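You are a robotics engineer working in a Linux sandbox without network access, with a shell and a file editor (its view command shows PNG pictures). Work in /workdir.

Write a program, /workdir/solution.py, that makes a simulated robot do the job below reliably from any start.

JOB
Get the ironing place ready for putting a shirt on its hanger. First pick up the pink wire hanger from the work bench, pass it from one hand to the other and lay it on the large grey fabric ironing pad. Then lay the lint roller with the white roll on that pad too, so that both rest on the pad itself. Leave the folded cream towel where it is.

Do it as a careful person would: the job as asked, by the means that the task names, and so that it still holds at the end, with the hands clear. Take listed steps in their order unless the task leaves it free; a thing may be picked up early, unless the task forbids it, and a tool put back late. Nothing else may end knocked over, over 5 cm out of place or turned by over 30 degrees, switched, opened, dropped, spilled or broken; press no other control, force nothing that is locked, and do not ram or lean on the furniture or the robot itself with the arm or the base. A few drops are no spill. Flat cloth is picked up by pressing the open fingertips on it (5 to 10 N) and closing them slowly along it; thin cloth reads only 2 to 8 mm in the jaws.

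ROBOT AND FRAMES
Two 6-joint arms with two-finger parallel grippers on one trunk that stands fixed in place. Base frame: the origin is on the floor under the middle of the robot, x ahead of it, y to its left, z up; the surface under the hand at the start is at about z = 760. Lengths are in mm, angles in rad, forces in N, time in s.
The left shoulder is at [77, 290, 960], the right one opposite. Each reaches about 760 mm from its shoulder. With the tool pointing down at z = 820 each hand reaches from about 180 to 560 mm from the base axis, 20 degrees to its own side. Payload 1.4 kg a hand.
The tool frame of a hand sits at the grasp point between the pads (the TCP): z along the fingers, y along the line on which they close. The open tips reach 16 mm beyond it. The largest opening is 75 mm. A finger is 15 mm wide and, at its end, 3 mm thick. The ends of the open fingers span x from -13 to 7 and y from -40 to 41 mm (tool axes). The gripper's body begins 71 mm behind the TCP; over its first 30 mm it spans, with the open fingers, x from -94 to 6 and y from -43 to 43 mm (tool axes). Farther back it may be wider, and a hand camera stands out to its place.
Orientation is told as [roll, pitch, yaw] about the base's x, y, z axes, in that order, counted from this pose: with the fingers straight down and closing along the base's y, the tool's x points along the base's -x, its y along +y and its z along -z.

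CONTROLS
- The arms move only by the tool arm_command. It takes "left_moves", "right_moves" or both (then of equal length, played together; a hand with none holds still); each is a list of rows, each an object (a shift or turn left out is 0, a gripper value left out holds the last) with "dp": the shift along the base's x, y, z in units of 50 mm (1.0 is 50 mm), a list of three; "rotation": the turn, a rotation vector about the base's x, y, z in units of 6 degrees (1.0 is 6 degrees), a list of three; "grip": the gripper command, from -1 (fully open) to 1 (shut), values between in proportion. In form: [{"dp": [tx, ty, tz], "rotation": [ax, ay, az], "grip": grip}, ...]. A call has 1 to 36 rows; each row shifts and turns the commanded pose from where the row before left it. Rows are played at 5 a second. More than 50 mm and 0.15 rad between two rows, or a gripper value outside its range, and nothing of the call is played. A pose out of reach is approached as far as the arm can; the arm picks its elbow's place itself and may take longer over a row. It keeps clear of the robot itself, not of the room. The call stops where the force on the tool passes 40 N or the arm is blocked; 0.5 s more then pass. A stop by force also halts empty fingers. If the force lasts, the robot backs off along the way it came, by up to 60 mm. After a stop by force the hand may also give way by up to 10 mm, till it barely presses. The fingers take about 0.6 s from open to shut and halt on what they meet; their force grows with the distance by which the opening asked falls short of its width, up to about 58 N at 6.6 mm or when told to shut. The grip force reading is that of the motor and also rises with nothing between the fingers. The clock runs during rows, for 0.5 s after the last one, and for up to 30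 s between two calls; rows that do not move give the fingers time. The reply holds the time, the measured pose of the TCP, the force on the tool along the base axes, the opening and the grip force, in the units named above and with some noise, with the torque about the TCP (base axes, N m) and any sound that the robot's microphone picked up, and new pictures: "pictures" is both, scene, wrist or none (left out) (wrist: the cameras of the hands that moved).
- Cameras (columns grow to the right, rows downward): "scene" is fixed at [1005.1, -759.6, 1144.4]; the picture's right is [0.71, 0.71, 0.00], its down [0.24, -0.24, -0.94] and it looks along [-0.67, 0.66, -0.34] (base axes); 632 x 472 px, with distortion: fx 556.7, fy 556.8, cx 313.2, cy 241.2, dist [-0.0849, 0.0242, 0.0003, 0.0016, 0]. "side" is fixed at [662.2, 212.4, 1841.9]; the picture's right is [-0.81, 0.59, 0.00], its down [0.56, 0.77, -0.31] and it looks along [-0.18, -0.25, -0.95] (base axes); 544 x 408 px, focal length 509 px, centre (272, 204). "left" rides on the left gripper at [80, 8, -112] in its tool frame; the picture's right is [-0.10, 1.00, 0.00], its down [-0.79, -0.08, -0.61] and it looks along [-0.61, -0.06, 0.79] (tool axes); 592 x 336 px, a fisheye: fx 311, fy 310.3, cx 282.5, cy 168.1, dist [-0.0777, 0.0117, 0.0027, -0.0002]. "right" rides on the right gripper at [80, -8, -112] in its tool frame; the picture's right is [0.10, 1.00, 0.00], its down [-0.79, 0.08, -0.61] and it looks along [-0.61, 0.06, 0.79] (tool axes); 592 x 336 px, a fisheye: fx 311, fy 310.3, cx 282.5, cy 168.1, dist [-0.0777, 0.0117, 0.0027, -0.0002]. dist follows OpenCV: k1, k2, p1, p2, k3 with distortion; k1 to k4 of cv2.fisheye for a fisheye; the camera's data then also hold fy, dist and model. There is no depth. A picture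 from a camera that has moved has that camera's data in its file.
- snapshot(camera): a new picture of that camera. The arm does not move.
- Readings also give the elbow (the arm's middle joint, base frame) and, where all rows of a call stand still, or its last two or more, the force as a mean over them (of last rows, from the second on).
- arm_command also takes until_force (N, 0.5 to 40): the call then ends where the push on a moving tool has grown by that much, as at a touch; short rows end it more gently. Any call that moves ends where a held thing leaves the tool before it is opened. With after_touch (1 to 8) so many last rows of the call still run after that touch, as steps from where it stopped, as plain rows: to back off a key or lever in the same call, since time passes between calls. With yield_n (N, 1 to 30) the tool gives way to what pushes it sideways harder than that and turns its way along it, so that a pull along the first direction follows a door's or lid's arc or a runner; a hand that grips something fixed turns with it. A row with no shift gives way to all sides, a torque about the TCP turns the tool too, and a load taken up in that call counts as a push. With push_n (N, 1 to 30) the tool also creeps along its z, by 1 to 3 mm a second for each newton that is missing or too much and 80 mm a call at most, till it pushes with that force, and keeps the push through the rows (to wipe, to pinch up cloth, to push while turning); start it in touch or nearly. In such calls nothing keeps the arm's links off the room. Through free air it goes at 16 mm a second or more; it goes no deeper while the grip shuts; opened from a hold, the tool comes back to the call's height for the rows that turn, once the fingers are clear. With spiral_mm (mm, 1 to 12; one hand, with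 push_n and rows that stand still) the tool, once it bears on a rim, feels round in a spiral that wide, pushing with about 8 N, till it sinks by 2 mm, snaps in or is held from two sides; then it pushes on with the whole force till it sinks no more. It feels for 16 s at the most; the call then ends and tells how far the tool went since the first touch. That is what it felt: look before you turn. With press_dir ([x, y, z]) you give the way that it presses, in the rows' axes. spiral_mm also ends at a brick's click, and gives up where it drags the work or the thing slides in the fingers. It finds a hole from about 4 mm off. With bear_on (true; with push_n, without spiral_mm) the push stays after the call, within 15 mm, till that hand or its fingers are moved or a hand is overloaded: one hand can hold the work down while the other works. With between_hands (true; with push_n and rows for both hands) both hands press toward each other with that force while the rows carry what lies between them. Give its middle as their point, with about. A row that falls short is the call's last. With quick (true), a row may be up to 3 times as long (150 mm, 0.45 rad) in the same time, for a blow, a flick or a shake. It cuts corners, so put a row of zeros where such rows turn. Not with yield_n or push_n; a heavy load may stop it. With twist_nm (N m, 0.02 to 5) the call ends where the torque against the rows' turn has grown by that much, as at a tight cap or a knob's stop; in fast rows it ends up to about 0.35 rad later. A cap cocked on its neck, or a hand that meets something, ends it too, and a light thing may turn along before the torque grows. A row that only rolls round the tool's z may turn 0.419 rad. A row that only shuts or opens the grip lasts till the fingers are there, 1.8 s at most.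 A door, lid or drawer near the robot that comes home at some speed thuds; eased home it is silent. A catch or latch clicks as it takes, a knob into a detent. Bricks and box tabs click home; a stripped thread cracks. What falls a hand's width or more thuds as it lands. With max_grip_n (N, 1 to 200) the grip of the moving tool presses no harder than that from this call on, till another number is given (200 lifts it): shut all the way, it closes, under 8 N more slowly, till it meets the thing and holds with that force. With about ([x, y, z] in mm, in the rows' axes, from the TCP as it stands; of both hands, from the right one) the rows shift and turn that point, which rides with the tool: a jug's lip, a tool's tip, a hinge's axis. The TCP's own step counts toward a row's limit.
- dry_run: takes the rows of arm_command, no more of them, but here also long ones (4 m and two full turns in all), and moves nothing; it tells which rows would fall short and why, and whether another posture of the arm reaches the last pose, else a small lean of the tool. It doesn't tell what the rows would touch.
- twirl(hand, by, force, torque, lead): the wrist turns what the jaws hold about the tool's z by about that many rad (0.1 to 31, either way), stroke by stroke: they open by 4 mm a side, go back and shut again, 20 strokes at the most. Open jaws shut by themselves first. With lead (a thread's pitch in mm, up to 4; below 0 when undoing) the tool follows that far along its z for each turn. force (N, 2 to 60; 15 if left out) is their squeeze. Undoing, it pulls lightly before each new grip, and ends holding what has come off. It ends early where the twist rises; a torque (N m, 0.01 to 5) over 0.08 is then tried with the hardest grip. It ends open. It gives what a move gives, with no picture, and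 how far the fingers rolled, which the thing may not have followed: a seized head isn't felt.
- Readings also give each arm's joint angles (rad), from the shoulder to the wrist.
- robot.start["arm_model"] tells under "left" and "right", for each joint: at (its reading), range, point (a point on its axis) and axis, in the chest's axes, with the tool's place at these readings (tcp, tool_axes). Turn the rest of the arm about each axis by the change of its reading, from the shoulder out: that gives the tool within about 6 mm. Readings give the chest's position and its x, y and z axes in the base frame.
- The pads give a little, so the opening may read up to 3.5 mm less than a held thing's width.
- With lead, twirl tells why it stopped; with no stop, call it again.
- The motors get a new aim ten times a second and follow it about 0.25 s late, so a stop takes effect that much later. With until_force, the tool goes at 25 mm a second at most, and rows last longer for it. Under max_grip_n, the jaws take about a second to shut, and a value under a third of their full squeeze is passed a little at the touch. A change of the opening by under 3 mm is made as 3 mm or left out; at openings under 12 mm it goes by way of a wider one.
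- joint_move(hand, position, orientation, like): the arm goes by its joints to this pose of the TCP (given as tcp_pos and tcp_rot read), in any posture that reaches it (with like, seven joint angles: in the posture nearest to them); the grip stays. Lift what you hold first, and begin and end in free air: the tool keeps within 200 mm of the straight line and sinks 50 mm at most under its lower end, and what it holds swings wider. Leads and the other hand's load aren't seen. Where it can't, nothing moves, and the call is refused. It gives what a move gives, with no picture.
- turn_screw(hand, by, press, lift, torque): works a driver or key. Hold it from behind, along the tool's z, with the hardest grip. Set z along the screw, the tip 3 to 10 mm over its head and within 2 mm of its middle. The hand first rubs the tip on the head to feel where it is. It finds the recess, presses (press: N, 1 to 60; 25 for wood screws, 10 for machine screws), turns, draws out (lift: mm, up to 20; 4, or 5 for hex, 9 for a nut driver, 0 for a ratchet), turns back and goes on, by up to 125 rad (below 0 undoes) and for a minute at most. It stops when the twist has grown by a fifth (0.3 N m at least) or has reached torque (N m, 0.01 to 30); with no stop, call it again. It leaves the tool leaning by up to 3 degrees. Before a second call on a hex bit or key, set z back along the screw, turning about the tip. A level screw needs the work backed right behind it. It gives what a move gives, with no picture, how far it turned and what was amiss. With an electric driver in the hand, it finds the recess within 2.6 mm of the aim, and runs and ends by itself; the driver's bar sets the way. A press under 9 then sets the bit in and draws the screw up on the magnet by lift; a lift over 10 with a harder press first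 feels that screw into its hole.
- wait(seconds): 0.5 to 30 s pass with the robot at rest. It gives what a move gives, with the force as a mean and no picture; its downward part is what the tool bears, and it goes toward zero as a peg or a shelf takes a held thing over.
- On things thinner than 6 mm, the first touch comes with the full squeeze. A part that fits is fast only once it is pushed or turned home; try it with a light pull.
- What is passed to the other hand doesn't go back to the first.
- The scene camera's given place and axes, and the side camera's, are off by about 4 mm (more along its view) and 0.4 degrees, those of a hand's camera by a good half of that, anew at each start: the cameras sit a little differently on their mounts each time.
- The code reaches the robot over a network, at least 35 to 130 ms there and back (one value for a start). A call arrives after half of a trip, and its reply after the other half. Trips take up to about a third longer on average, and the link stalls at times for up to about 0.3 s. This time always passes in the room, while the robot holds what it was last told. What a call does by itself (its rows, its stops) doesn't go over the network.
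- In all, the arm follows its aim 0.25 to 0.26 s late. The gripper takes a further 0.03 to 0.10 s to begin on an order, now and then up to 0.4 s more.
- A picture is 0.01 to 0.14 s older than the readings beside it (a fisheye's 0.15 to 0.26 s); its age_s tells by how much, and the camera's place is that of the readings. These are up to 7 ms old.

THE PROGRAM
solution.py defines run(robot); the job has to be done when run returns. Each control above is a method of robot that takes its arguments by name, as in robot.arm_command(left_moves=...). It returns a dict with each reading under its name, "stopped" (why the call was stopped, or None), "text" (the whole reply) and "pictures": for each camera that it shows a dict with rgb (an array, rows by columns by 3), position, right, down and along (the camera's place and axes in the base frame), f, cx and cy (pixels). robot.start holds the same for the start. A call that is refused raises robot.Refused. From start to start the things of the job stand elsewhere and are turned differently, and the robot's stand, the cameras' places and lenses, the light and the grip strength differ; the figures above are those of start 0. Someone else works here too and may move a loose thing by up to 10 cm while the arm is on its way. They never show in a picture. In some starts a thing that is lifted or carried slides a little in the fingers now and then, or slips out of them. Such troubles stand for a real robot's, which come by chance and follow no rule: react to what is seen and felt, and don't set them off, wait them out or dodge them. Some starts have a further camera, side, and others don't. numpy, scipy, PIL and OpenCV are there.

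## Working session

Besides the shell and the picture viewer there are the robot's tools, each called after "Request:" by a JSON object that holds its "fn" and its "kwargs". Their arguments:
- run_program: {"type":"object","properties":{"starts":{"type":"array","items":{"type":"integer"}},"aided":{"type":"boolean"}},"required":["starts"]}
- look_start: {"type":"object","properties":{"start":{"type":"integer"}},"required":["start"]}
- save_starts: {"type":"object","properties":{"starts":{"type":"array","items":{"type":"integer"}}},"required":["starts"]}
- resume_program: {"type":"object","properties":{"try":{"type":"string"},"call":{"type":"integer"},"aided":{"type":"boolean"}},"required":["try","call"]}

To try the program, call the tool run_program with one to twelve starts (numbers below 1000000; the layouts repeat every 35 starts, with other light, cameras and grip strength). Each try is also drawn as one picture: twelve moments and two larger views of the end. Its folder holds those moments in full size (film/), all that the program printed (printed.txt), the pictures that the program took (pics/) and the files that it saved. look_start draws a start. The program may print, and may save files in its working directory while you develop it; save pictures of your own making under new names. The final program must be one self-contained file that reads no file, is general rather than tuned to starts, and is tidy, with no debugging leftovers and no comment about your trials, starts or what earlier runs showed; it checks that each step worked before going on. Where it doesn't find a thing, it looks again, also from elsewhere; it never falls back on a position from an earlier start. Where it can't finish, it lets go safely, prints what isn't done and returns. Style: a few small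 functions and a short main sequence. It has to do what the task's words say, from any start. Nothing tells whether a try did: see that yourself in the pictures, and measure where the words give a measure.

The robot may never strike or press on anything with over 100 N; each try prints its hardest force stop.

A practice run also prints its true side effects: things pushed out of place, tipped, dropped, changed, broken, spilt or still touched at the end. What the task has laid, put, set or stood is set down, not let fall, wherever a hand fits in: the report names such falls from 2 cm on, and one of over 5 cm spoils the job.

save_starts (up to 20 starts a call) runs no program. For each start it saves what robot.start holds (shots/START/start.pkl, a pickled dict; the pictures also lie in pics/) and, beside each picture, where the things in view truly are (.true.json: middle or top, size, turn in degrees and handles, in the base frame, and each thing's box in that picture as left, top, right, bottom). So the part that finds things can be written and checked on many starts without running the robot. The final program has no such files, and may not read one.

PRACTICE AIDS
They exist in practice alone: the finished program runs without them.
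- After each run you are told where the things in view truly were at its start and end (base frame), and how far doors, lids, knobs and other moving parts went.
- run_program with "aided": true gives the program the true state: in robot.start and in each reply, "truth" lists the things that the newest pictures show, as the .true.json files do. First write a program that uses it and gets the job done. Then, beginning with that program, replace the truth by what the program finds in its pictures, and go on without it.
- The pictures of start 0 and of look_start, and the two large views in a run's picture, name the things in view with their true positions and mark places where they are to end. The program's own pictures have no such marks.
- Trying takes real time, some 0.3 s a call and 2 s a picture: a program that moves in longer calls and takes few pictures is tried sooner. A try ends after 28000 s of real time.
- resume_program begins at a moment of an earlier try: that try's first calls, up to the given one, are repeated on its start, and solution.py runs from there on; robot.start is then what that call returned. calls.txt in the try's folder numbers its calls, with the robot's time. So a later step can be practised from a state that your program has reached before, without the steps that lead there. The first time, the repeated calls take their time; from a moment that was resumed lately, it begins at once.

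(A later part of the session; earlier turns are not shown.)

Request:
{"fn": "run_program", "kwargs": {"starts": [2101,2104,2107,2110,2113,2116,2119,2122,2125,2128,2131,2134]}}

```text
start 2101: the program ran to its end; ended at 116 s after 70 calls; force stops 0; side effects: none; picture: runs/028_start2101/film.png
truly, at the start (base frame, mm): wire hanger middle [584.0, -150.0, 818.0], turned 90.0 degrees; ironing pad middle [470.0, 280.0, 767.0], turned 90.0 degrees; lint roller middle [299.0, -80.0, 786.0], turned 90.0 degrees; folded hand towel middle [495.0, -141.0, 787.0], turned 90.0 degrees; middle bench drawer middle [413.0, -220.0, 632.0], slid to 0.0 (shut 0.0, open 330.0); bench light switch rocker middle [280.0, 545.0, 1243.0], turned to 7.0 degrees (shut -7.0, open 7.0); left bench drawer middle [412.0, 233.0, 632.0], slid to 0.0 (shut 0.0, open 330.0); right bench drawer middle [413.0, -673.0, 632.0], slid to 0.0 (shut 0.0, open 330.0)
truly, at the end (base frame, mm): wire hanger middle [516.0, 326.0, 776.0], turned 123.0 degrees; ironing pad middle [470.0, 280.0, 767.0], turned 90.0 degrees; lint roller middle [408.0, 207.0, 800.0], turned 117.0 degrees; bench light switch rocker middle [280.0, 545.0, 1243.0], turned to 7.0 degrees (shut -7.0, open 7.0); left bench drawer middle [412.0, 233.0, 632.0], slid to 0.0 (shut 0.0, open 330.0); iron cord middle [587.0, 521.0, 916.0]
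truly, parts that move: middle bench drawer slides from 0 (shut) to 330 (open) mm: 0 at the start, 0 to 0 on the way, 0 at the end; bench light switch rocker turns from -7 (shut) to 7 (open) degrees: 7 at the start, 7 to 7 on the way, 7 at the end; left bench drawer slides from 0 (shut) to 330 (open) mm: 0 at the start, 0 to 0 on the way, 0 at the end; right bench drawer slides from 0 (shut) to 330 (open) mm: 0 at the start, 0 to 0 on the way, 0 at the end; door handle turns from 0 (shut) to 40 (open) degrees: -0 at the start, -0 to -0 on the way, -0 at the end
Done.

start 2104: the program ran to its end; ended at 120 s after 72 calls; force stops 0; side effects: none; picture: runs/028_start2104/film.png
truly, at the start (base frame, mm): wire hanger middle [534.0, -150.0, 818.0], turned 90.0 degrees; ironing pad middle [420.0, 280.0, 767.0], turned 90.0 degrees; lint roller middle [277.0, -58.0, 786.0], turned -81.0 degrees; folded hand towel middle [445.0, -141.0, 787.0], turned 90.0 degrees; iron cord middle [537.0, 521.0, 916.0]; bench light switch rocker middle [230.0, 545.0, 1243.0], turned to 7.0 degrees (shut -7.0, open 7.0)
truly, at the end (base frame, mm): wire hanger middle [461.0, 325.0, 776.0], turned 123.0 degrees; ironing pad middle [420.0, 280.0, 767.0], turned 90.0 degrees; lint roller middle [340.0, 222.0, 800.0], turned -63.0 degrees; bench light switch rocker middle [230.0, 545.0, 1243.0], turned to 7.0 degrees (shut -7.0, open 7.0); left bench drawer middle [362.0, 233.0, 632.0], slid to 0.0 (shut 0.0, open 330.0); iron cord middle [537.0, 521.0, 916.0]; right bench drawer middle [362.0, -673.0, 632.0], slid to 0.0 (shut 0.0, open 330.0); folded hand towel middle [445.0, -141.0, 787.0], turned 90.0 degrees
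truly, parts that move: bench light switch rocker turns from -7 (shut) to 7 (open) degrees: 7 at the start, 7 to 7 on the way, 7 at the end; left bench drawer slides from 0 (shut) to 330 (open) mm: 0 at the start, 0 to 0 on the way, 0 at the end; right bench drawer slides from 0 (shut) to 330 (open) mm: 0 at the start, 0 to 0 on the way, 0 at the end
Done.

start 2107: the program ran to its end; ended at 125 s after 73 calls; force stops 0; side effects: none; picture: runs/028_start2107/film.png
truly, at the start (base frame, mm): wire hanger middle [534.0, -250.0, 818.0], turned 90.0 degrees; ironing pad middle [420.0, 180.0, 767.0], turned 90.0 degrees; lint roller middle [272.0, -168.0, 786.0], turned -87.0 degrees; folded hand towel middle [445.0, -241.0, 787.0], turned 90.0 degrees; left bench drawer middle [362.0, 133.0, 632.0], slid to 0.0 (shut 0.0, open 330.0); iron cord middle [537.0, 421.0, 916.0]; middle bench drawer middle [362.0, -320.0, 632.0], slid to 0.0 (shut 0.0, open 330.0); bench light switch rocker middle [230.0, 445.0, 1243.0], turned to 7.0 degrees (shut -7.0, open 7.0)
truly, at the end (base frame, mm): wire hanger middle [464.0, 225.0, 776.0], turned 123.0 degrees; ironing pad middle [420.0, 180.0, 767.0], turned 90.0 degrees; lint roller middle [339.0, 129.0, 800.0], turned -62.0 degrees; bench light switch rocker middle [230.0, 445.0, 1243.0], turned to 7.0 degrees (shut -7.0, open 7.0); iron cord middle [537.0, 421.0, 916.0]; folded hand towel middle [445.0, -241.0, 787.0], turned 90.0 degrees; middle bench drawer middle [362.0, -320.0, 632.0], slid to 0.0 (shut 0.0, open 330.0); left bench drawer middle [362.0, 133.0, 632.0], slid to 0.0 (shut 0.0, open 330.0); iron plug middle [480.0, 448.0, 1300.0], turned 0.0 degrees; door handle middle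 [-157.0, 482.0, 1000.0], turned to -0.0 degrees (shut 0.0, open 40.0)
truly, parts that move: left bench drawer slides from 0 (shut) to 330 (open) mm: 0 at the start, 0 to 0 on the way, 0 at the end; middle bench drawer slides from 0 (shut) to 330 (open) mm: 0 at the start, 0 to 0 on the way, 0 at the end; bench light switch rocker turns from -7 (shut) to 7 (open) degrees: 7 at the start, 7 to 7 on the way, 7 at the end; door handle turns from 0 (shut) to 40 (open) degrees: -0 at the start, -0 to -0 on the way, -0 at the end
Done.

start 2110: the program ran to its end; ended at 114 s after 71 calls; force stops 0; side effects: none; picture: runs/028_start2110/film.png
truly, at the start (base frame, mm): wire hanger middle [534.0, -150.0, 818.0], turned 90.0 degrees; ironing pad middle [420.0, 280.0, 767.0], turned 90.0 degrees; lint roller middle [249.0, -61.0, 786.0], turned -96.0 degrees; iron cord middle [537.0, 521.0, 916.0]; folded hand towel middle [445.0, -141.0, 787.0], turned 90.0 degrees; bench light switch rocker middle [230.0, 545.0, 1243.0], turned to 7.0 degrees (shut -7.0, open 7.0)
truly, at the end (base frame, mm): wire hanger middle [462.0, 326.0, 776.0], turned 123.0 degrees; ironing pad middle [420.0, 280.0, 767.0], turned 90.0 degrees; lint roller middle [341.0, 223.0, 800.0], turned -63.0 degrees; bench light switch rocker middle [230.0, 545.0, 1243.0], turned to 7.0 degrees (shut -7.0, open 7.0); left bench drawer middle [362.0, 233.0, 632.0], slid to 0.0 (shut 0.0, open 330.0); iron cord middle [537.0, 521.0, 916.0]; folded hand towel middle [445.0, -141.0, 787.0], turned 90.0 degrees; right bench drawer middle [363.0, -673.0, 632.0], slid to 0.0 (shut 0.0, open 330.0)
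truly, parts that move: bench light switch rocker turns from -7 (shut) to 7 (open) degrees: 7 at the start, 7 to 7 on the way, 7 at the end; left bench drawer slides from 0 (shut) to 330 (open) mm: 0 at the start, 0 to 0 on the way, 0 at the end; right bench drawer slides from 0 (shut) to 330 (open) mm: 0 at the start, 0 to 0 on the way, 0 at the end
Done.

start 2113: the program ran to its end; ended at 122 s after 74 calls; force stops 0; side effects: none; picture: runs/028_start2113/film.png
truly, at the start (base frame, mm): wire hanger middle [484.0, -100.0, 818.0], turned 90.0 degrees; ironing pad middle [370.0, 330.0, 767.0], turned 90.0 degrees; lint roller middle [241.0, -15.0, 786.0], turned 91.0 degrees; iron cord middle [487.0, 571.0, 916.0]; folded hand towel middle [395.0, -91.0, 787.0], turned 90.0 degrees
truly, at the end (base frame, mm): wire hanger middle [418.0, 377.0, 776.0], turned 123.0 degrees; ironing pad middle [370.0, 330.0, 767.0], turned 90.0 degrees; lint roller middle [305.0, 256.0, 800.0], turned 117.0 degrees; iron cord middle [487.0, 571.0, 916.0]; bench light switch rocker middle [180.0, 595.0, 1243.0], turned to 7.0 degrees (shut -7.0, open 7.0)
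truly, parts that move: bench light switch rocker turns from -7 (shut) to 7 (open) degrees: 7 at the start, 7 to 7 on the way, 7 at the end
Done.

start 2116: the program ran to its end; ended at 115 s after 70 calls; force stops 0; side effects: none; picture: runs/028_start2116/film.png
truly, at the start (base frame, mm): wire hanger middle [584.0, -100.0, 818.0], turned 90.0 degrees; ironing pad middle [470.0, 330.0, 767.0], turned 90.0 degrees; lint roller middle [339.0, 6.0, 786.0], turned -79.0 degrees; left bench drawer middle [412.0, 283.0, 632.0], slid to 0.0 (shut 0.0, open 330.0); iron cord middle [587.0, 571.0, 916.0]; folded hand towel middle [495.0, -91.0, 787.0], turned 90.0 degrees; middle bench drawer middle [413.0, -170.0, 632.0], slid to 0.0 (shut 0.0, open 330.0); right bench drawer middle [413.0, -623.0, 632.0], slid to 0.0 (shut 0.0, open 330.0)
truly, at the end (base frame, mm): wire hanger middle [514.0, 376.0, 776.0], turned 123.0 degrees; ironing pad middle [470.0, 330.0, 767.0], turned 90.0 degrees; lint roller middle [390.0, 273.0, 800.0], turned -63.0 degrees; bench light switch rocker middle [280.0, 595.0, 1243.0], turned to 7.0 degrees (shut -7.0, open 7.0); left bench drawer middle [412.0, 283.0, 632.0], slid to 0.0 (shut 0.0, open 330.0); right bench drawer middle [413.0, -623.0, 632.0], slid to 0.0 (shut 0.0, open 330.0)
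truly, parts that move: left bench drawer slides from 0 (shut) to 330 (open) mm: 0 at the start, 0 to 0 on the way, 0 at the end; middle bench drawer slides from 0 (shut) to 330 (open) mm: 0 at the start, 0 to 0 on the way, 0 at the end; right bench drawer slides from 0 (shut) to 330 (open) mm: 0 at the start, 0 to 0 on the way, 0 at the end; bench light switch rocker turns from -7 (shut) to 7 (open) degrees: 7 at the start, 7 to 7 on the way, 7 at the end
Done.

start 2119: the program ran to its end; ended at 122 s after 72 calls; force stops 0; side effects: none; picture: runs/028_start2119/film.png
truly, at the start (base frame, mm): wire hanger middle [534.0, -250.0, 818.0], turned 90.0 degrees; ironing pad middle [420.0, 180.0, 767.0], turned 90.0 degrees; lint roller middle [300.0, -215.0, 786.0], turned 91.0 degrees; left bench drawer middle [362.0, 133.0, 632.0], slid to 0.0 (shut 0.0, open 330.0); folded hand towel middle [445.0, -241.0, 787.0], turned 90.0 degrees; middle bench drawer middle [362.0, -320.0, 632.0], slid to 0.0 (shut 0.0, open 330.0); iron cord middle [537.0, 421.0, 916.0]
truly, at the end (base frame, mm): wire hanger middle [462.0, 222.0, 776.0], turned 123.0 degrees; ironing pad middle [420.0, 180.0, 767.0], turned 90.0 degrees; lint roller middle [353.0, 106.0, 800.0], turned 117.0 degrees; bench light switch rocker middle [230.0, 445.0, 1243.0], turned to 7.0 degrees (shut -7.0, open 7.0); iron cord middle [537.0, 421.0, 916.0]; folded hand towel middle [445.0, -241.0, 787.0], turned 90.0 degrees; middle bench drawer middle [362.0, -320.0, 632.0], slid to 0.0 (shut 0.0, open 330.0); left bench drawer middle [362.0, 133.0, 632.0], slid to 0.0 (shut 0.0, open 330.0); iron plug middle [480.0, 448.0, 1300.0], turned 0.0 degrees; door handle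 middle [-157.0, 482.0, 1000.0], turned to -0.0 degrees (shut 0.0, open 40.0)
truly, parts that move: left bench drawer slides from 0 (shut) to 330 (open) mm: 0 at the start, 0 to 0 on the way, 0 at the end; middle bench drawer slides from 0 (shut) to 330 (open) mm: 0 at the start, 0 to 0 on the way, 0 at the end; door handle turns from 0 (shut) to 40 (open) degrees: -0 at the start, -0 to -0 on the way, -0 at the end; bench light switch rocker turns from -7 (shut) to 7 (open) degrees: 7 at the start, 7 to 7 on the way, 7 at the end
Done.

start 2122: the program ran to its end; ended at 130 s after 81 calls; force stops 0; side effects: none; picture: runs/028_start2122/film.png
truly, at the start (base frame, mm): wire hanger middle [484.0, -250.0, 818.0], turned 90.0 degrees; ironing pad middle [370.0, 180.0, 767.0], turned 90.0 degrees; lint roller middle [235.0, -209.0, 786.0], turned 80.0 degrees; folded hand towel middle [395.0, -241.0, 787.0], turned 90.0 degrees; iron cord middle [487.0, 421.0, 916.0]; bench light switch rocker middle [180.0, 445.0, 1243.0], turned to 7.0 degrees (shut -7.0, open 7.0)
truly, at the end (base frame, mm): wire hanger middle [410.0, 224.0, 776.0], turned 124.0 degrees; ironing pad middle [370.0, 180.0, 767.0], turned 90.0 degrees; lint roller middle [300.0, 109.0, 800.0], turned 117.0 degrees; iron cord middle [487.0, 421.0, 916.0]; bench light switch rocker middle [180.0, 445.0, 1243.0], turned to 7.0 degrees (shut -7.0, open 7.0); folded hand towel middle [395.0, -241.0, 787.0], turned 90.0 degrees; iron plug middle [430.0, 448.0, 1300.0], turned 0.0 degrees
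truly, parts that move: bench light switch rocker turns from -7 (shut) to 7 (open) degrees: 7 at the start, 7 to 7 on the way, 7 at the end
Done.

start 2125: the program ran to its end; ended at 122 s after 76 calls; force stops 0; side effects: none; picture: runs/028_start2125/film.png
truly, at the start (base frame, mm): wire hanger middle [484.0, -150.0, 818.0], turned 90.0 degrees; ironing pad middle [370.0, 280.0, 767.0], turned 90.0 degrees; lint roller middle [221.0, -69.0, 786.0], turned -86.0 degrees; iron cord middle [487.0, 521.0, 916.0]; folded hand towel middle [395.0, -141.0, 787.0], turned 90.0 degrees; bench light switch rocker middle [180.0, 545.0, 1243.0], turned to 7.0 degrees (shut -7.0, open 7.0)
truly, at the end (base frame, mm): wire hanger middle [412.0, 322.0, 776.0], turned 123.0 degrees; ironing pad middle [370.0, 280.0, 767.0], turned 90.0 degrees; lint roller middle [287.0, 221.0, 800.0], turned -62.0 degrees; iron cord middle [487.0, 521.0, 916.0]; bench light switch rocker middle [180.0, 545.0, 1243.0], turned to 7.0 degrees (shut -7.0, open 7.0); folded hand towel middle [395.0, -141.0, 787.0], turned 90.0 degrees; iron plug middle [430.0, 548.0, 1300.0], turned 0.0 degrees
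truly, parts that move: bench light switch rocker turns from -7 (shut) to 7 (open) degrees: 7 at the start, 7 to 7 on the way, 7 at the end
Done.

start 2128: the program ran to its end; ended at 126 s after 79 calls; force stops 0; side effects: none; picture: runs/028_start2128/film.png
truly, at the start (base frame, mm): wire hanger middle [534.0, -200.0, 818.0], turned 90.0 degrees; ironing pad middle [420.0, 230.0, 767.0], turned 90.0 degrees; lint roller middle [250.0, -166.0, 786.0], turned 84.0 degrees; folded hand towel middle [445.0, -191.0, 787.0], turned 90.0 degrees; middle bench drawer middle [363.0, -270.0, 632.0], slid to 0.0 (shut 0.0, open 330.0); left bench drawer middle [362.0, 183.0, 632.0], slid to 0.0 (shut 0.0, open 330.0); iron cord middle [537.0, 471.0, 916.0]; right bench drawer middle [363.0, -723.0, 632.0], slid to 0.0 (shut 0.0, open 330.0)
truly, at the end (base frame, mm): wire hanger middle [466.0, 272.0, 776.0], turned 123.0 degrees; ironing pad middle [420.0, 230.0, 767.0], turned 90.0 degrees; lint roller middle [354.0, 154.0, 800.0], turned 118.0 degrees; bench light switch rocker middle [230.0, 495.0, 1243.0], turned to 7.0 degrees (shut -7.0, open 7.0); iron cord middle [537.0, 471.0, 916.0]; folded hand towel middle [445.0, -191.0, 787.0], turned 90.0 degrees; middle bench drawer middle [363.0, -270.0, 632.0], slid to 0.0 (shut 0.0, open 330.0); iron plug middle [480.0, 498.0, 1300.0], turned 0.0 degrees
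truly, parts that move: middle bench drawer slides from 0 (shut) to 330 (open) mm: 0 at the start, 0 to 0 on the way, 0 at the end; left bench drawer slides from 0 (shut) to 330 (open) mm: 0 at the start, 0 to 0 on the way, 0 at the end; right bench drawer slides from 0 (shut) to 330 (open) mm: 0 at the start, 0 to 0 on the way, 0 at the end; bench light switch rocker turns from -7 (shut) to 7 (open) degrees: 7 at the start, 7 to 7 on the way, 7 at the end
Done.

start 2131: the program ran to its end; ended at 142 s after 91 calls; force stops 0; side effects: none; picture: runs/028_start2131/film.png
truly, at the start (base frame, mm): wire hanger middle [534.0, -250.0, 818.0], turned 90.0 degrees; ironing pad middle [420.0, 180.0, 767.0], turned 90.0 degrees; lint roller middle [271.0, -202.0, 786.0], turned 108.0 degrees; folded hand towel middle [445.0, -241.0, 787.0], turned 90.0 degrees; iron cord middle [537.0, 421.0, 916.0]; bench light switch rocker middle [230.0, 445.0, 1243.0], turned to 7.0 degrees (shut -7.0, open 7.0); left bench drawer middle [362.0, 133.0, 632.0], slid to 0.0 (shut 0.0, open 330.0); middle bench drawer middle [362.0, -320.0, 632.0], slid to 0.0 (shut 0.0, open 330.0)
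truly, at the end (base frame, mm): wire hanger middle [464.0, 223.0, 776.0], turned 123.0 degrees; ironing pad middle [420.0, 180.0, 767.0], turned 90.0 degrees; lint roller middle [347.0, 107.0, 800.0], turned 118.0 degrees; bench light switch rocker middle [230.0, 445.0, 1243.0], turned to 7.0 degrees (shut -7.0, open 7.0); iron cord middle [537.0, 421.0, 916.0]; folded hand towel middle [445.0, -241.0, 787.0], turned 90.0 degrees; middle bench drawer middle [362.0, -320.0, 632.0], slid to 0.0 (shut 0.0, open 330.0); left bench drawer middle [362.0, 133.0, 632.0], slid to 0.0 (shut 0.0, open 330.0); iron plug middle [480.0, 448.0, 1300.0], turned 0.0 degrees; door handle middle [-157.0, 482.0, 1000.0], turned to -0.0 degrees (shut 0.0, open 40.0)
truly, parts that move: bench light switch rocker turns from -7 (shut) to 7 (open) degrees: 7 at the start, 7 to 7 on the way, 7 at the end; left bench drawer slides from 0 (shut) to 330 (open) mm: 0 at the start, 0 to 0 on the way, 0 at the end; middle bench drawer slides from 0 (shut) to 330 (open) mm: 0 at the start, 0 to 0 on the way, 0 at the end; door handle turns from 0 (shut) to 40 (open) degrees: -0 at the start, -0 to -0 on the way, -0 at the end
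Setback: the roller slipped out of the left hand.
Done.

start 2134: the program ran to its end; ended at 116 s after 73 calls; force stops 0; side effects: none; picture: runs/028_start2134/film.png
truly, at the start (base frame, mm): wire hanger middle [484.0, -250.0, 818.0], turned 90.0 degrees; ironing pad middle [370.0, 180.0, 767.0], turned 90.0 degrees; lint roller middle [224.0, -204.0, 786.0], turned 93.0 degrees; folded hand towel middle [395.0, -241.0, 787.0], turned 90.0 degrees; iron cord middle [487.0, 421.0, 916.0]; middle bench drawer middle [313.0, -320.0, 632.0], slid to 0.0 (shut 0.0, open 330.0); iron plug middle [430.0, 448.0, 1300.0], turned 0.0 degrees
truly, at the end (base frame, mm): wire hanger middle [414.0, 222.0, 776.0], turned 124.0 degrees; ironing pad middle [370.0, 180.0, 767.0], turned 90.0 degrees; lint roller middle [304.0, 104.0, 800.0], turned 117.0 degrees; iron cord middle [487.0, 421.0, 916.0]; bench light switch rocker middle [180.0, 445.0, 1243.0], turned to 7.0 degrees (shut -7.0, open 7.0); folded hand towel middle [395.0, -241.0, 787.0], turned 90.0 degrees; middle bench drawer middle [313.0, -320.0, 632.0], slid to 0.0 (shut 0.0, open 330.0); iron plug middle [430.0, 448.0, 1300.0], turned 0.0 degrees
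truly, parts that move: middle bench drawer slides from 0 (shut) to 330 (open) mm: 0 at the start, 0 to 0 on the way, 0 at the end; bench light switch rocker turns from -7 (shut) to 7 (open) degrees: 7 at the start, 7 to 7 on the way, 7 at the end
Done.
```

View /workdir/runs/028_start2131/film.png

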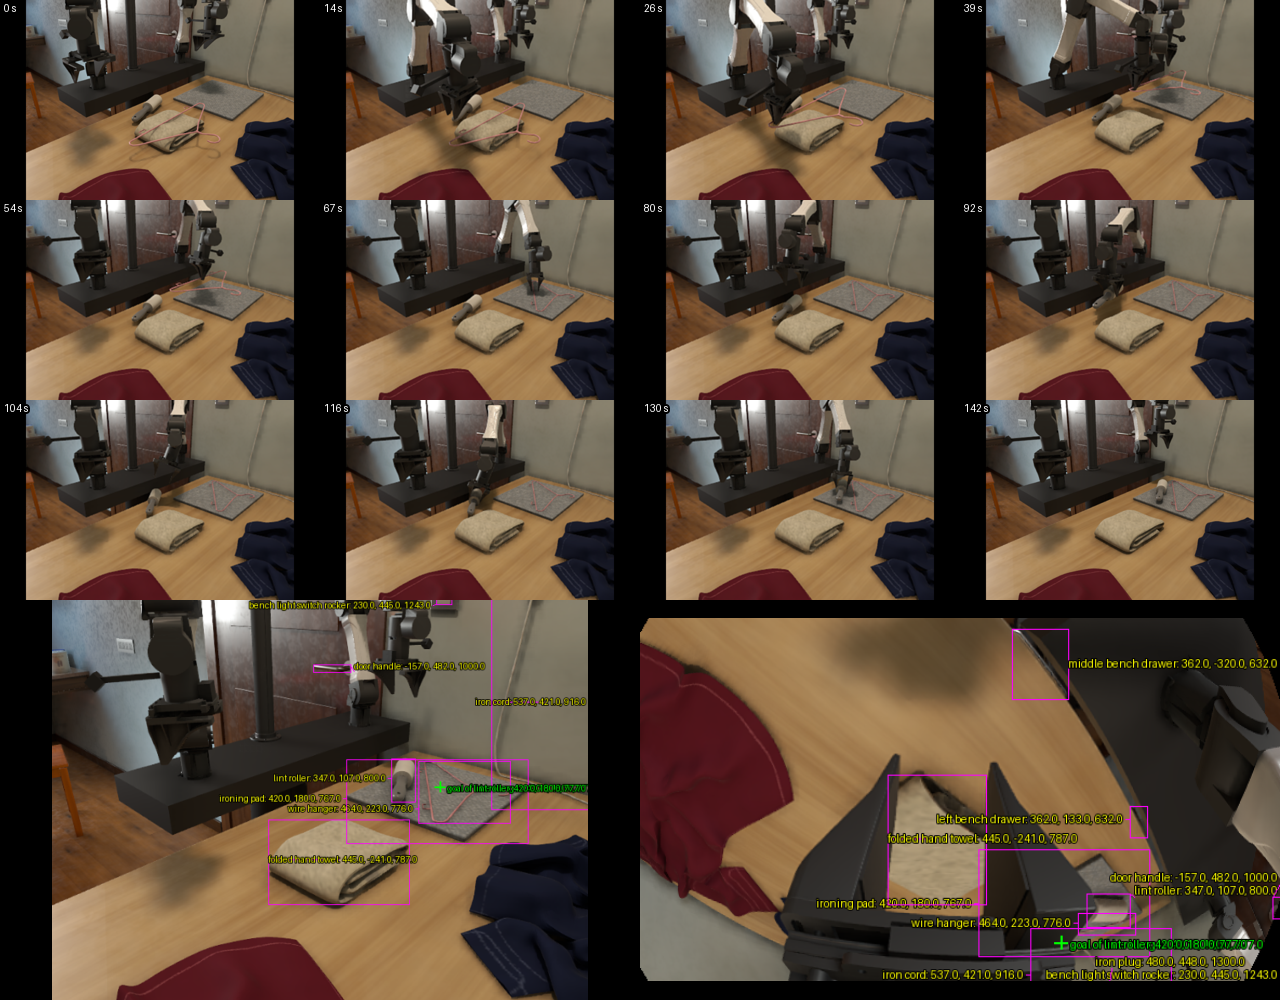

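```bash
cd /workdir && cat runs/028_start2131/printed.txt; ls runs/028_start2131 runs/028_start2131/film; cut -c1-150 runs/028_start2131/calls.txt | sed -n 45,95p
```

```text
Setback: the roller slipped out of the left hand.
Done.
runs/028_start2131:
calls.txt
film
film.png
pics
printed.txt
solution.py

runs/028_start2131/film:
00_0s.png
01_14s.png
02_26s.png
03_39s.png
04_54s.png
05_67s.png
06_80s.png
07_92s.png
08_104s.png
09_116s.png
10_130s.png
11_142s.png
45 70.9 s snapshot
46 73.1 s snapshot
47 76.1 s arm_command
48 76.1 s dry_run
49 80.2 s arm_command
50 80.2 s snapshot
51 81.1 s dry_run
52 82.5 s arm_command
53 82.5 s snapshot
54 83.3 s dry_run
55 84.5 s arm_command
56 86.6 s arm_command
57 88.6 s arm_command
58 90.1 s arm_command
59 91.9 s arm_command
60 91.9 s snapshot
61 95.8 s arm_command
62 97.3 s arm_command
63 97.4 s snapshot
64 99.3 s snapshot
65 102.4 s arm_command
66 102.4 s dry_run
67 104.4 s arm_command
68 104.4 s snapshot
69 105.3 s dry_run
70 106.6 s arm_command
71 106.7 s snapshot
72 107.6 s dry_run
73 108.8 s arm_command
74 109.9 s arm_command
75 112.0 s arm_command
76 114.2 s arm_command
77 115.8 s arm_command
78 117.5 s arm_command
79 117.6 s snapshot
80 121.2 s arm_command
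81 123.2 s arm_command
82 123.2 s snapshot
83 126.4 s arm_command
84 128.9 s arm_command
85 130.5 s arm_command
86 132.0 s arm_command
87 133.8 s arm_command
88 136.0 s arm_command
89 136.0 s snapshot
90 139.8 s arm_command
91 141.9 s arm_command
```

Request:
{"fn": "run_program", "kwargs": {"starts": [3152,3155,3158,3161,3164,3167,3170,3173,3176,3179,3182]}}

```text
start 3152: the program ran to its end; ended at 162 s after 96 calls; force stops 0; side effects: none; picture: runs/029_start3152/film.png
truly, at the start (base frame, mm): wire hanger middle [534.0, -150.0, 818.0], turned 90.0 degrees; ironing pad middle [420.0, 280.0, 767.0], turned 90.0 degrees; lint roller middle [269.0, -117.0, 786.0], turned -97.0 degrees; folded hand towel middle [445.0, -141.0, 787.0], turned 90.0 degrees; middle bench drawer middle [362.0, -220.0, 632.0], slid to 0.0 (shut 0.0, open 330.0); left bench drawer middle [362.0, 233.0, 632.0], slid to 0.0 (shut 0.0, open 330.0); right bench drawer middle [362.0, -673.0, 632.0], slid to 0.0 (shut 0.0, open 330.0); bench light switch rocker middle [230.0, 545.0, 1243.0], turned to 7.0 degrees (shut -7.0, open 7.0); iron cord middle [537.0, 521.0, 916.0]
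truly, at the end (base frame, mm): wire hanger middle [463.0, 325.0, 776.0], turned 123.0 degrees; ironing pad middle [420.0, 280.0, 767.0], turned 90.0 degrees; lint roller middle [342.0, 223.0, 800.0], turned -63.0 degrees; bench light switch rocker middle [230.0, 545.0, 1243.0], turned to 7.0 degrees (shut -7.0, open 7.0); left bench drawer middle [362.0, 233.0, 632.0], slid to 0.0 (shut 0.0, open 330.0); iron cord middle [537.0, 521.0, 916.0]; right bench drawer middle [362.0, -673.0, 632.0], slid to 0.0 (shut 0.0, open 330.0); folded hand towel middle [445.0, -141.0, 787.0], turned 90.0 degrees
truly, parts that move: middle bench drawer slides from 0 (shut) to 330 (open) mm: 0 at the start, 0 to 0 on the way, 0 at the end; left bench drawer slides from 0 (shut) to 330 (open) mm: 0 at the start, 0 to 0 on the way, 0 at the end; right bench drawer slides from 0 (shut) to 330 (open) mm: 0 at the start, 0 to 0 on the way, 0 at the end; bench light switch rocker turns from -7 (shut) to 7 (open) degrees: 7 at the start, 7 to 7 on the way, 7 at the end
Setback: the roller slipped out of the left hand.
Done.

start 3155: the program ran to its end; ended at 122 s after 72 calls; force stops 0; side effects: none; picture: runs/029_start3155/film.png
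truly, at the start (base frame, mm): wire hanger middle [484.0, -200.0, 818.0], turned 90.0 degrees; ironing pad middle [370.0, 230.0, 767.0], turned 90.0 degrees; lint roller middle [221.0, -182.0, 786.0], turned 80.0 degrees; folded hand towel middle [395.0, -191.0, 787.0], turned 90.0 degrees; iron cord middle [487.0, 471.0, 916.0]
truly, at the end (base frame, mm): wire hanger middle [416.0, 274.0, 776.0], turned 123.0 degrees; ironing pad middle [370.0, 230.0, 767.0], turned 90.0 degrees; lint roller middle [301.0, 154.0, 800.0], turned 117.0 degrees; iron cord middle [487.0, 471.0, 916.0]; bench light switch rocker middle [180.0, 495.0, 1243.0], turned to 7.0 degrees (shut -7.0, open 7.0); folded hand towel middle [395.0, -191.0, 787.0], turned 90.0 degrees; iron plug middle [430.0, 498.0, 1300.0], turned 0.0 degrees
truly, parts that move: bench light switch rocker turns from -7 (shut) to 7 (open) degrees: 7 at the start, 7 to 7 on the way, 7 at the end
Done.

start 3158: the program ran to its end; ended at 126 s after 75 calls; force stops 0; side effects: none; picture: runs/029_start3158/film.png
truly, at the start (base frame, mm): wire hanger middle [534.0, -200.0, 818.0], turned 90.0 degrees; ironing pad middle [420.0, 230.0, 767.0], turned 90.0 degrees; lint roller middle [266.0, -83.0, 786.0], turned 85.0 degrees; left bench drawer middle [362.0, 183.0, 632.0], slid to 0.0 (shut 0.0, open 330.0); iron cord middle [537.0, 471.0, 916.0]; folded hand towel middle [445.0, -191.0, 787.0], turned 90.0 degrees; middle bench drawer middle [363.0, -270.0, 632.0], slid to 0.0 (shut 0.0, open 330.0)
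truly, at the end (base frame, mm): wire hanger middle [458.0, 268.0, 776.0], turned 123.0 degrees; ironing pad middle [420.0, 230.0, 767.0], turned 90.0 degrees; lint roller middle [349.0, 159.0, 800.0], turned 117.0 degrees; bench light switch rocker middle [230.0, 495.0, 1243.0], turned to 7.0 degrees (shut -7.0, open 7.0); iron cord middle [537.0, 471.0, 916.0]; left bench drawer middle [362.0, 183.0, 632.0], slid to 0.0 (shut 0.0, open 330.0); folded hand towel middle [445.0, -191.0, 787.0], turned 90.0 degrees; middle bench drawer middle [363.0, -270.0, 632.0], slid to 0.0 (shut 0.0, open 330.0)
truly, parts that move: left bench drawer slides from 0 (shut) to 330 (open) mm: 0 at the start, 0 to 0 on the way, 0 at the end; middle bench drawer slides from 0 (shut) to 330 (open) mm: 0 at the start, 0 to 0 on the way, 0 at the end; right bench drawer slides from 0 (shut) to 330 (open) mm: 0 at the start, 0 to 0 on the way, 0 at the end; bench light switch rocker turns from -7 (shut) to 7 (open) degrees: 7 at the start, 7 to 7 on the way, 7 at the end
Done.

start 3161: the program ran to its end; ended at 117 s after 71 calls; force stops 0; side effects: none; picture: runs/029_start3161/film.png
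truly, at the start (base frame, mm): wire hanger middle [534.0, -150.0, 818.0], turned 90.0 degrees; ironing pad middle [420.0, 280.0, 767.0], turned 90.0 degrees; lint roller middle [280.0, -122.0, 786.0], turned -85.0 degrees; folded hand towel middle [445.0, -141.0, 787.0], turned 90.0 degrees; middle bench drawer middle [362.0, -220.0, 632.0], slid to 0.0 (shut 0.0, open 330.0); left bench drawer middle [362.0, 233.0, 632.0], slid to 0.0 (shut 0.0, open 330.0); right bench drawer middle [362.0, -673.0, 632.0], slid to 0.0 (shut 0.0, open 330.0)
truly, at the end (base frame, mm): wire hanger middle [461.0, 320.0, 776.0], turned 122.0 degrees; ironing pad middle [420.0, 280.0, 767.0], turned 90.0 degrees; lint roller middle [339.0, 221.0, 800.0], turned -63.0 degrees; bench light switch rocker middle [230.0, 545.0, 1243.0], turned to 7.0 degrees (shut -7.0, open 7.0); left bench drawer middle [362.0, 233.0, 632.0], slid to 0.0 (shut 0.0, open 330.0); iron cord middle [537.0, 521.0, 916.0]; right bench drawer middle [362.0, -673.0, 632.0], slid to 0.0 (shut 0.0, open 330.0); folded hand towel middle [445.0, -141.0, 787.0], turned 90.0 degrees
truly, parts that move: middle bench drawer slides from 0 (shut) to 330 (open) mm: 0 at the start, 0 to 0 on the way, 0 at the end; left bench drawer slides from 0 (shut) to 330 (open) mm: 0 at the start, 0 to 0 on the way, 0 at the end; right bench drawer slides from 0 (shut) to 330 (open) mm: 0 at the start, 0 to 0 on the way, 0 at the end; bench light switch rocker turns from -7 (shut) to 7 (open) degrees: 7 at the start, 7 to 7 on the way, 7 at the end
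Done.

start 3164: the program ran to its end; ended at 116 s after 71 calls; force stops 0; side effects: none; picture: runs/029_start3164/film.png
truly, at the start (base frame, mm): wire hanger middle [584.0, -200.0, 818.0], turned 90.0 degrees; ironing pad middle [470.0, 230.0, 767.0], turned 90.0 degrees; lint roller middle [307.0, -140.0, 786.0], turned 84.0 degrees; left bench drawer middle [412.0, 183.0, 632.0], slid to 0.0 (shut 0.0, open 330.0); iron cord middle [587.0, 471.0, 916.0]; folded hand towel middle [495.0, -191.0, 787.0], turned 90.0 degrees; middle bench drawer middle [412.0, -270.0, 632.0], slid to 0.0 (shut 0.0, open 330.0)
truly, at the end (base frame, mm): wire hanger middle [512.0, 271.0, 776.0], turned 123.0 degrees; ironing pad middle [470.0, 230.0, 767.0], turned 90.0 degrees; lint roller middle [399.0, 159.0, 800.0], turned 117.0 degrees; bench light switch rocker middle [280.0, 495.0, 1243.0], turned to 7.0 degrees (shut -7.0, open 7.0); iron cord middle [587.0, 471.0, 916.0]; left bench drawer middle [412.0, 183.0, 632.0], slid to 0.0 (shut 0.0, open 330.0); door handle middle [-107.0, 532.0, 1000.0], turned to -0.0 degrees (shut 0.0, open 40.0); folded hand towel middle [495.0, -191.0, 787.0], turned 90.0 degrees
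truly, parts that move: left bench drawer slides from 0 (shut) to 330 (open) mm: 0 at the start, 0 to 0 on the way, 0 at the end; middle bench drawer slides from 0 (shut) to 330 (open) mm: 0 at the start, 0 to 0 on the way, 0 at the end; door handle turns from 0 (shut) to 40 (open) degrees: -0 at the start, -0 to -0 on the way, -0 at the end; right bench drawer slides from 0 (shut) to 330 (open) mm: 0 at the start, 0 to 0 on the way, 0 at the end; bench light switch rocker turns from -7 (shut) to 7 (open) degrees: 7 at the start, 7 to 7 on the way, 7 at the end
Done.

start 3167: the program ran to its end; ended at 121 s after 76 calls; force stops 0; side effects: none; picture: runs/029_start3167/film.png
truly, at the start (base frame, mm): wire hanger middle [484.0, -250.0, 818.0], turned 90.0 degrees; ironing pad middle [370.0, 180.0, 767.0], turned 90.0 degrees; lint roller middle [222.0, -159.0, 786.0], turned -74.0 degrees; folded hand towel middle [395.0, -241.0, 787.0], turned 90.0 degrees; iron cord middle [487.0, 421.0, 916.0]
truly, at the end (base frame, mm): wire hanger middle [412.0, 218.0, 776.0], turned 124.0 degrees; ironing pad middle [370.0, 180.0, 767.0], turned 90.0 degrees; lint roller middle [292.0, 118.0, 800.0], turned -63.0 degrees; iron cord middle [487.0, 421.0, 916.0]; bench light switch rocker middle [180.0, 445.0, 1243.0], turned to 7.0 degrees (shut -7.0, open 7.0); folded hand towel middle [395.0, -241.0, 787.0], turned 90.0 degrees; iron plug middle [430.0, 448.0, 1300.0], turned 0.0 degrees
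truly, parts that move: bench light switch rocker turns from -7 (shut) to 7 (open) degrees: 7 at the start, 7 to 7 on the way, 7 at the end
Done.

start 3170: the program ran to its end; ended at 137 s after 82 calls; force stops 0; side effects: none; picture: runs/029_start3170/film.png
truly, at the start (base frame, mm): wire hanger middle [584.0, -250.0, 818.0], turned 90.0 degrees; ironing pad middle [470.0, 180.0, 767.0], turned 90.0 degrees; lint roller middle [306.0, -179.0, 786.0], turned -96.0 degrees; left bench drawer middle [412.0, 133.0, 632.0], slid to 0.0 (shut 0.0, open 330.0); folded hand towel middle [495.0, -241.0, 787.0], turned 90.0 degrees; middle bench drawer middle [413.0, -320.0, 632.0], slid to 0.0 (shut 0.0, open 330.0); iron cord middle [587.0, 421.0, 916.0]
truly, at the end (base frame, mm): wire hanger middle [513.0, 223.0, 776.0], turned 124.0 degrees; ironing pad middle [470.0, 180.0, 767.0], turned 90.0 degrees; lint roller middle [388.0, 132.0, 800.0], turned -63.0 degrees; bench light switch rocker middle [280.0, 445.0, 1243.0], turned to 7.0 degrees (shut -7.0, open 7.0); folded hand towel middle [495.0, -241.0, 787.0], turned 90.0 degrees; door handle middle [-107.0, 482.0, 1000.0], turned to -0.0 degrees (shut 0.0, open 40.0); iron cord middle [587.0, 421.0, 916.0]; middle bench drawer middle [413.0, -320.0, 632.0], slid to 0.0 (shut 0.0, open 330.0); left bench drawer middle [412.0, 133.0, 632.0], slid to 0.0 (shut 0.0, open 330.0)
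truly, parts that move: left bench drawer slides from 0 (shut) to 330 (open) mm: 0 at the start, 0 to 0 on the way, 0 at the end; middle bench drawer slides from 0 (shut) to 330 (open) mm: 0 at the start, 0 to 0 on the way, 0 at the end; bench light switch rocker turns from -7 (shut) to 7 (open) degrees: 7 at the start, 7 to 7 on the way, 7 at the end; door handle turns from 0 (shut) to 40 (open) degrees: -0 at the start, -0 to -0 on the way, -0 at the end
Done.

start 3173: the program ran to its end; ended at 119 s after 73 calls; force stops 0; side effects: none; picture: runs/029_start3173/film.png
truly, at the start (base frame, mm): wire hanger middle [534.0, -250.0, 818.0], turned 90.0 degrees; ironing pad middle [420.0, 180.0, 767.0], turned 90.0 degrees; lint roller middle [268.0, -147.0, 786.0], turned 94.0 degrees; left bench drawer middle [362.0, 133.0, 632.0], slid to 0.0 (shut 0.0, open 330.0); folded hand towel middle [445.0, -241.0, 787.0], turned 90.0 degrees; iron cord middle [537.0, 421.0, 916.0]; middle bench drawer middle [362.0, -320.0, 632.0], slid to 0.0 (shut 0.0, open 330.0); bench light switch rocker middle [230.0, 445.0, 1243.0], turned to 7.0 degrees (shut -7.0, open 7.0)
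truly, at the end (base frame, mm): wire hanger middle [466.0, 228.0, 776.0], turned 123.0 degrees; ironing pad middle [420.0, 180.0, 767.0], turned 90.0 degrees; lint roller middle [348.0, 109.0, 800.0], turned 117.0 degrees; bench light switch rocker middle [230.0, 445.0, 1243.0], turned to 7.0 degrees (shut -7.0, open 7.0); iron cord middle [537.0, 421.0, 916.0]; folded hand towel middle [445.0, -241.0, 787.0], turned 90.0 degrees; middle bench drawer middle [362.0, -320.0, 632.0], slid to 0.0 (shut 0.0, open 330.0); left bench drawer middle [362.0, 133.0, 632.0], slid to 0.0 (shut 0.0, open 330.0); iron plug middle [480.0, 448.0, 1300.0], turned 0.0 degrees; door handle middle [-157.0, 482.0, 1000.0], turned to -0.0 degrees (shut 0.0, open 40.0)
truly, parts that move: left bench drawer slides from 0 (shut) to 330 (open) mm: 0 at the start, 0 to 0 on the way, 0 at the end; middle bench drawer slides from 0 (shut) to 330 (open) mm: 0 at the start, 0 to 0 on the way, 0 at the end; bench light switch rocker turns from -7 (shut) to 7 (open) degrees: 7 at the start, 7 to 7 on the way, 7 at the end; door handle turns from 0 (shut) to 40 (open) degrees: -0 at the start, -0 to -0 on the way, -0 at the end; right bench drawer slides from 0 (shut) to 330 (open) mm: 0 at the start, 0 to 0 on the way, 0 at the end
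Done.

start 3176: the program ran to its end; ended at 130 s after 84 calls; force stops 0; side effects: none; picture: runs/029_start3176/film.png
truly, at the start (base frame, mm): wire hanger middle [534.0, -100.0, 818.0], turned 90.0 degrees; ironing pad middle [420.0, 330.0, 767.0], turned 90.0 degrees; lint roller middle [266.0, -20.0, 786.0], turned 98.0 degrees; left bench drawer middle [362.0, 283.0, 632.0], slid to 0.0 (shut 0.0, open 330.0); folded hand towel middle [445.0, -91.0, 787.0], turned 90.0 degrees; iron cord middle [537.0, 571.0, 916.0]; middle bench drawer middle [363.0, -170.0, 632.0], slid to 0.0 (shut 0.0, open 330.0); bench light switch rocker middle [230.0, 595.0, 1243.0], turned to 7.0 degrees (shut -7.0, open 7.0)
truly, at the end (base frame, mm): wire hanger middle [463.0, 375.0, 776.0], turned 123.0 degrees; ironing pad middle [420.0, 330.0, 767.0], turned 90.0 degrees; lint roller middle [347.0, 256.0, 800.0], turned 117.0 degrees; left bench drawer middle [362.0, 283.0, 632.0], slid to 0.0 (shut 0.0, open 330.0); bench light switch rocker middle [230.0, 595.0, 1243.0], turned to 7.0 degrees (shut -7.0, open 7.0); right bench drawer middle [363.0, -623.0, 632.0], slid to 0.0 (shut 0.0, open 330.0); iron cord middle [537.0, 571.0, 916.0]
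truly, parts that move: left bench drawer slides from 0 (shut) to 330 (open) mm: 0 at the start, 0 to 0 on the way, 0 at the end; middle bench drawer slides from 0 (shut) to 330 (open) mm: 0 at the start, 0 to 0 on the way, 0 at the end; bench light switch rocker turns from -7 (shut) to 7 (open) degrees: 7 at the start, 7 to 7 on the way, 7 at the end; right bench drawer slides from 0 (shut) to 330 (open) mm: 0 at the start, 0 to 0 on the way, 0 at the end
Done.

start 3179: the program ran to its end; ended at 122 s after 74 calls; force stops 0; side effects: none; picture: runs/029_start3179/film.png
truly, at the start (base frame, mm): wire hanger middle [534.0, -250.0, 818.0], turned 90.0 degrees; ironing pad middle [420.0, 180.0, 767.0], turned 90.0 degrees; lint roller middle [248.0, -199.0, 786.0], turned 90.0 degrees; left bench drawer middle [362.0, 133.0, 632.0], slid to 0.0 (shut 0.0, open 330.0); folded hand towel middle [445.0, -241.0, 787.0], turned 90.0 degrees; iron cord middle [537.0, 421.0, 916.0]; bench light switch rocker middle [230.0, 445.0, 1243.0], turned to 7.0 degrees (shut -7.0, open 7.0); middle bench drawer middle [362.0, -320.0, 632.0], slid to 0.0 (shut 0.0, open 330.0)
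truly, at the end (base frame, mm): wire hanger middle [465.0, 224.0, 776.0], turned 123.0 degrees; ironing pad middle [420.0, 180.0, 767.0], turned 90.0 degrees; lint roller middle [352.0, 106.0, 800.0], turned 117.0 degrees; bench light switch rocker middle [230.0, 445.0, 1243.0], turned to 7.0 degrees (shut -7.0, open 7.0); iron cord middle [537.0, 421.0, 916.0]; folded hand towel middle [445.0, -241.0, 787.0], turned 90.0 degrees; middle bench drawer middle [362.0, -320.0, 632.0], slid to 0.0 (shut 0.0, open 330.0); left bench drawer middle [362.0, 133.0, 632.0], slid to 0.0 (shut 0.0, open 330.0); iron plug middle [480.0, 448.0, 1300.0], turned 0.0 degrees; door handle middle [-157.0, 482.0, 1000.0], turned to -0.0 degrees (shut 0.0, open 40.0)
truly, parts that move: left bench drawer slides from 0 (shut) to 330 (open) mm: 0 at the start, 0 to 0 on the way, 0 at the end; bench light switch rocker turns from -7 (shut) to 7 (open) degrees: 7 at the start, 7 to 7 on the way, 7 at the end; middle bench drawer slides from 0 (shut) to 330 (open) mm: 0 at the start, 0 to 0 on the way, 0 at the end; door handle turns from 0 (shut) to 40 (open) degrees: -0 at the start, -0 to -0 on the way, -0 at the end
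Done.

start 3182: the program ran to its end; ended at 123 s after 73 calls; force stops 0; side effects: none; picture: runs/029_start3182/film.png
truly, at the start (base frame, mm): wire hanger middle [484.0, -150.0, 818.0], turned 90.0 degrees; ironing pad middle [370.0, 280.0, 767.0], turned 90.0 degrees; lint roller middle [239.0, -32.0, 786.0], turned -89.0 degrees; folded hand towel middle [395.0, -141.0, 787.0], turned 90.0 degrees; iron cord middle [487.0, 521.0, 916.0]
truly, at the end (base frame, mm): wire hanger middle [411.0, 319.0, 776.0], turned 123.0 degrees; ironing pad middle [370.0, 280.0, 767.0], turned 90.0 degrees; lint roller middle [288.0, 220.0, 800.0], turned -62.0 degrees; iron cord middle [487.0, 521.0, 916.0]; bench light switch rocker middle [180.0, 545.0, 1243.0], turned to 7.0 degrees (shut -7.0, open 7.0); folded hand towel middle [395.0, -141.0, 787.0], turned 90.0 degrees; iron plug middle [430.0, 548.0, 1300.0], turned 0.0 degrees
truly, parts that move: bench light switch rocker turns from -7 (shut) to 7 (open) degrees: 7 at the start, 7 to 7 on the way, 7 at the end
Done.
```

```bash
cd /workdir && md5sum solution.py final_v2.py && ls runs | tail -12
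```

```text
097a4af06c721b70166bf15150fa6934  solution.py
097a4af06c721b70166bf15150fa6934  final_v2.py
028_start2134
029_start3152
029_start3155
029_start3158
029_start3161
029_start3164
029_start3167
029_start3170
029_start3173
029_start3176
029_start3179
029_start3182
```

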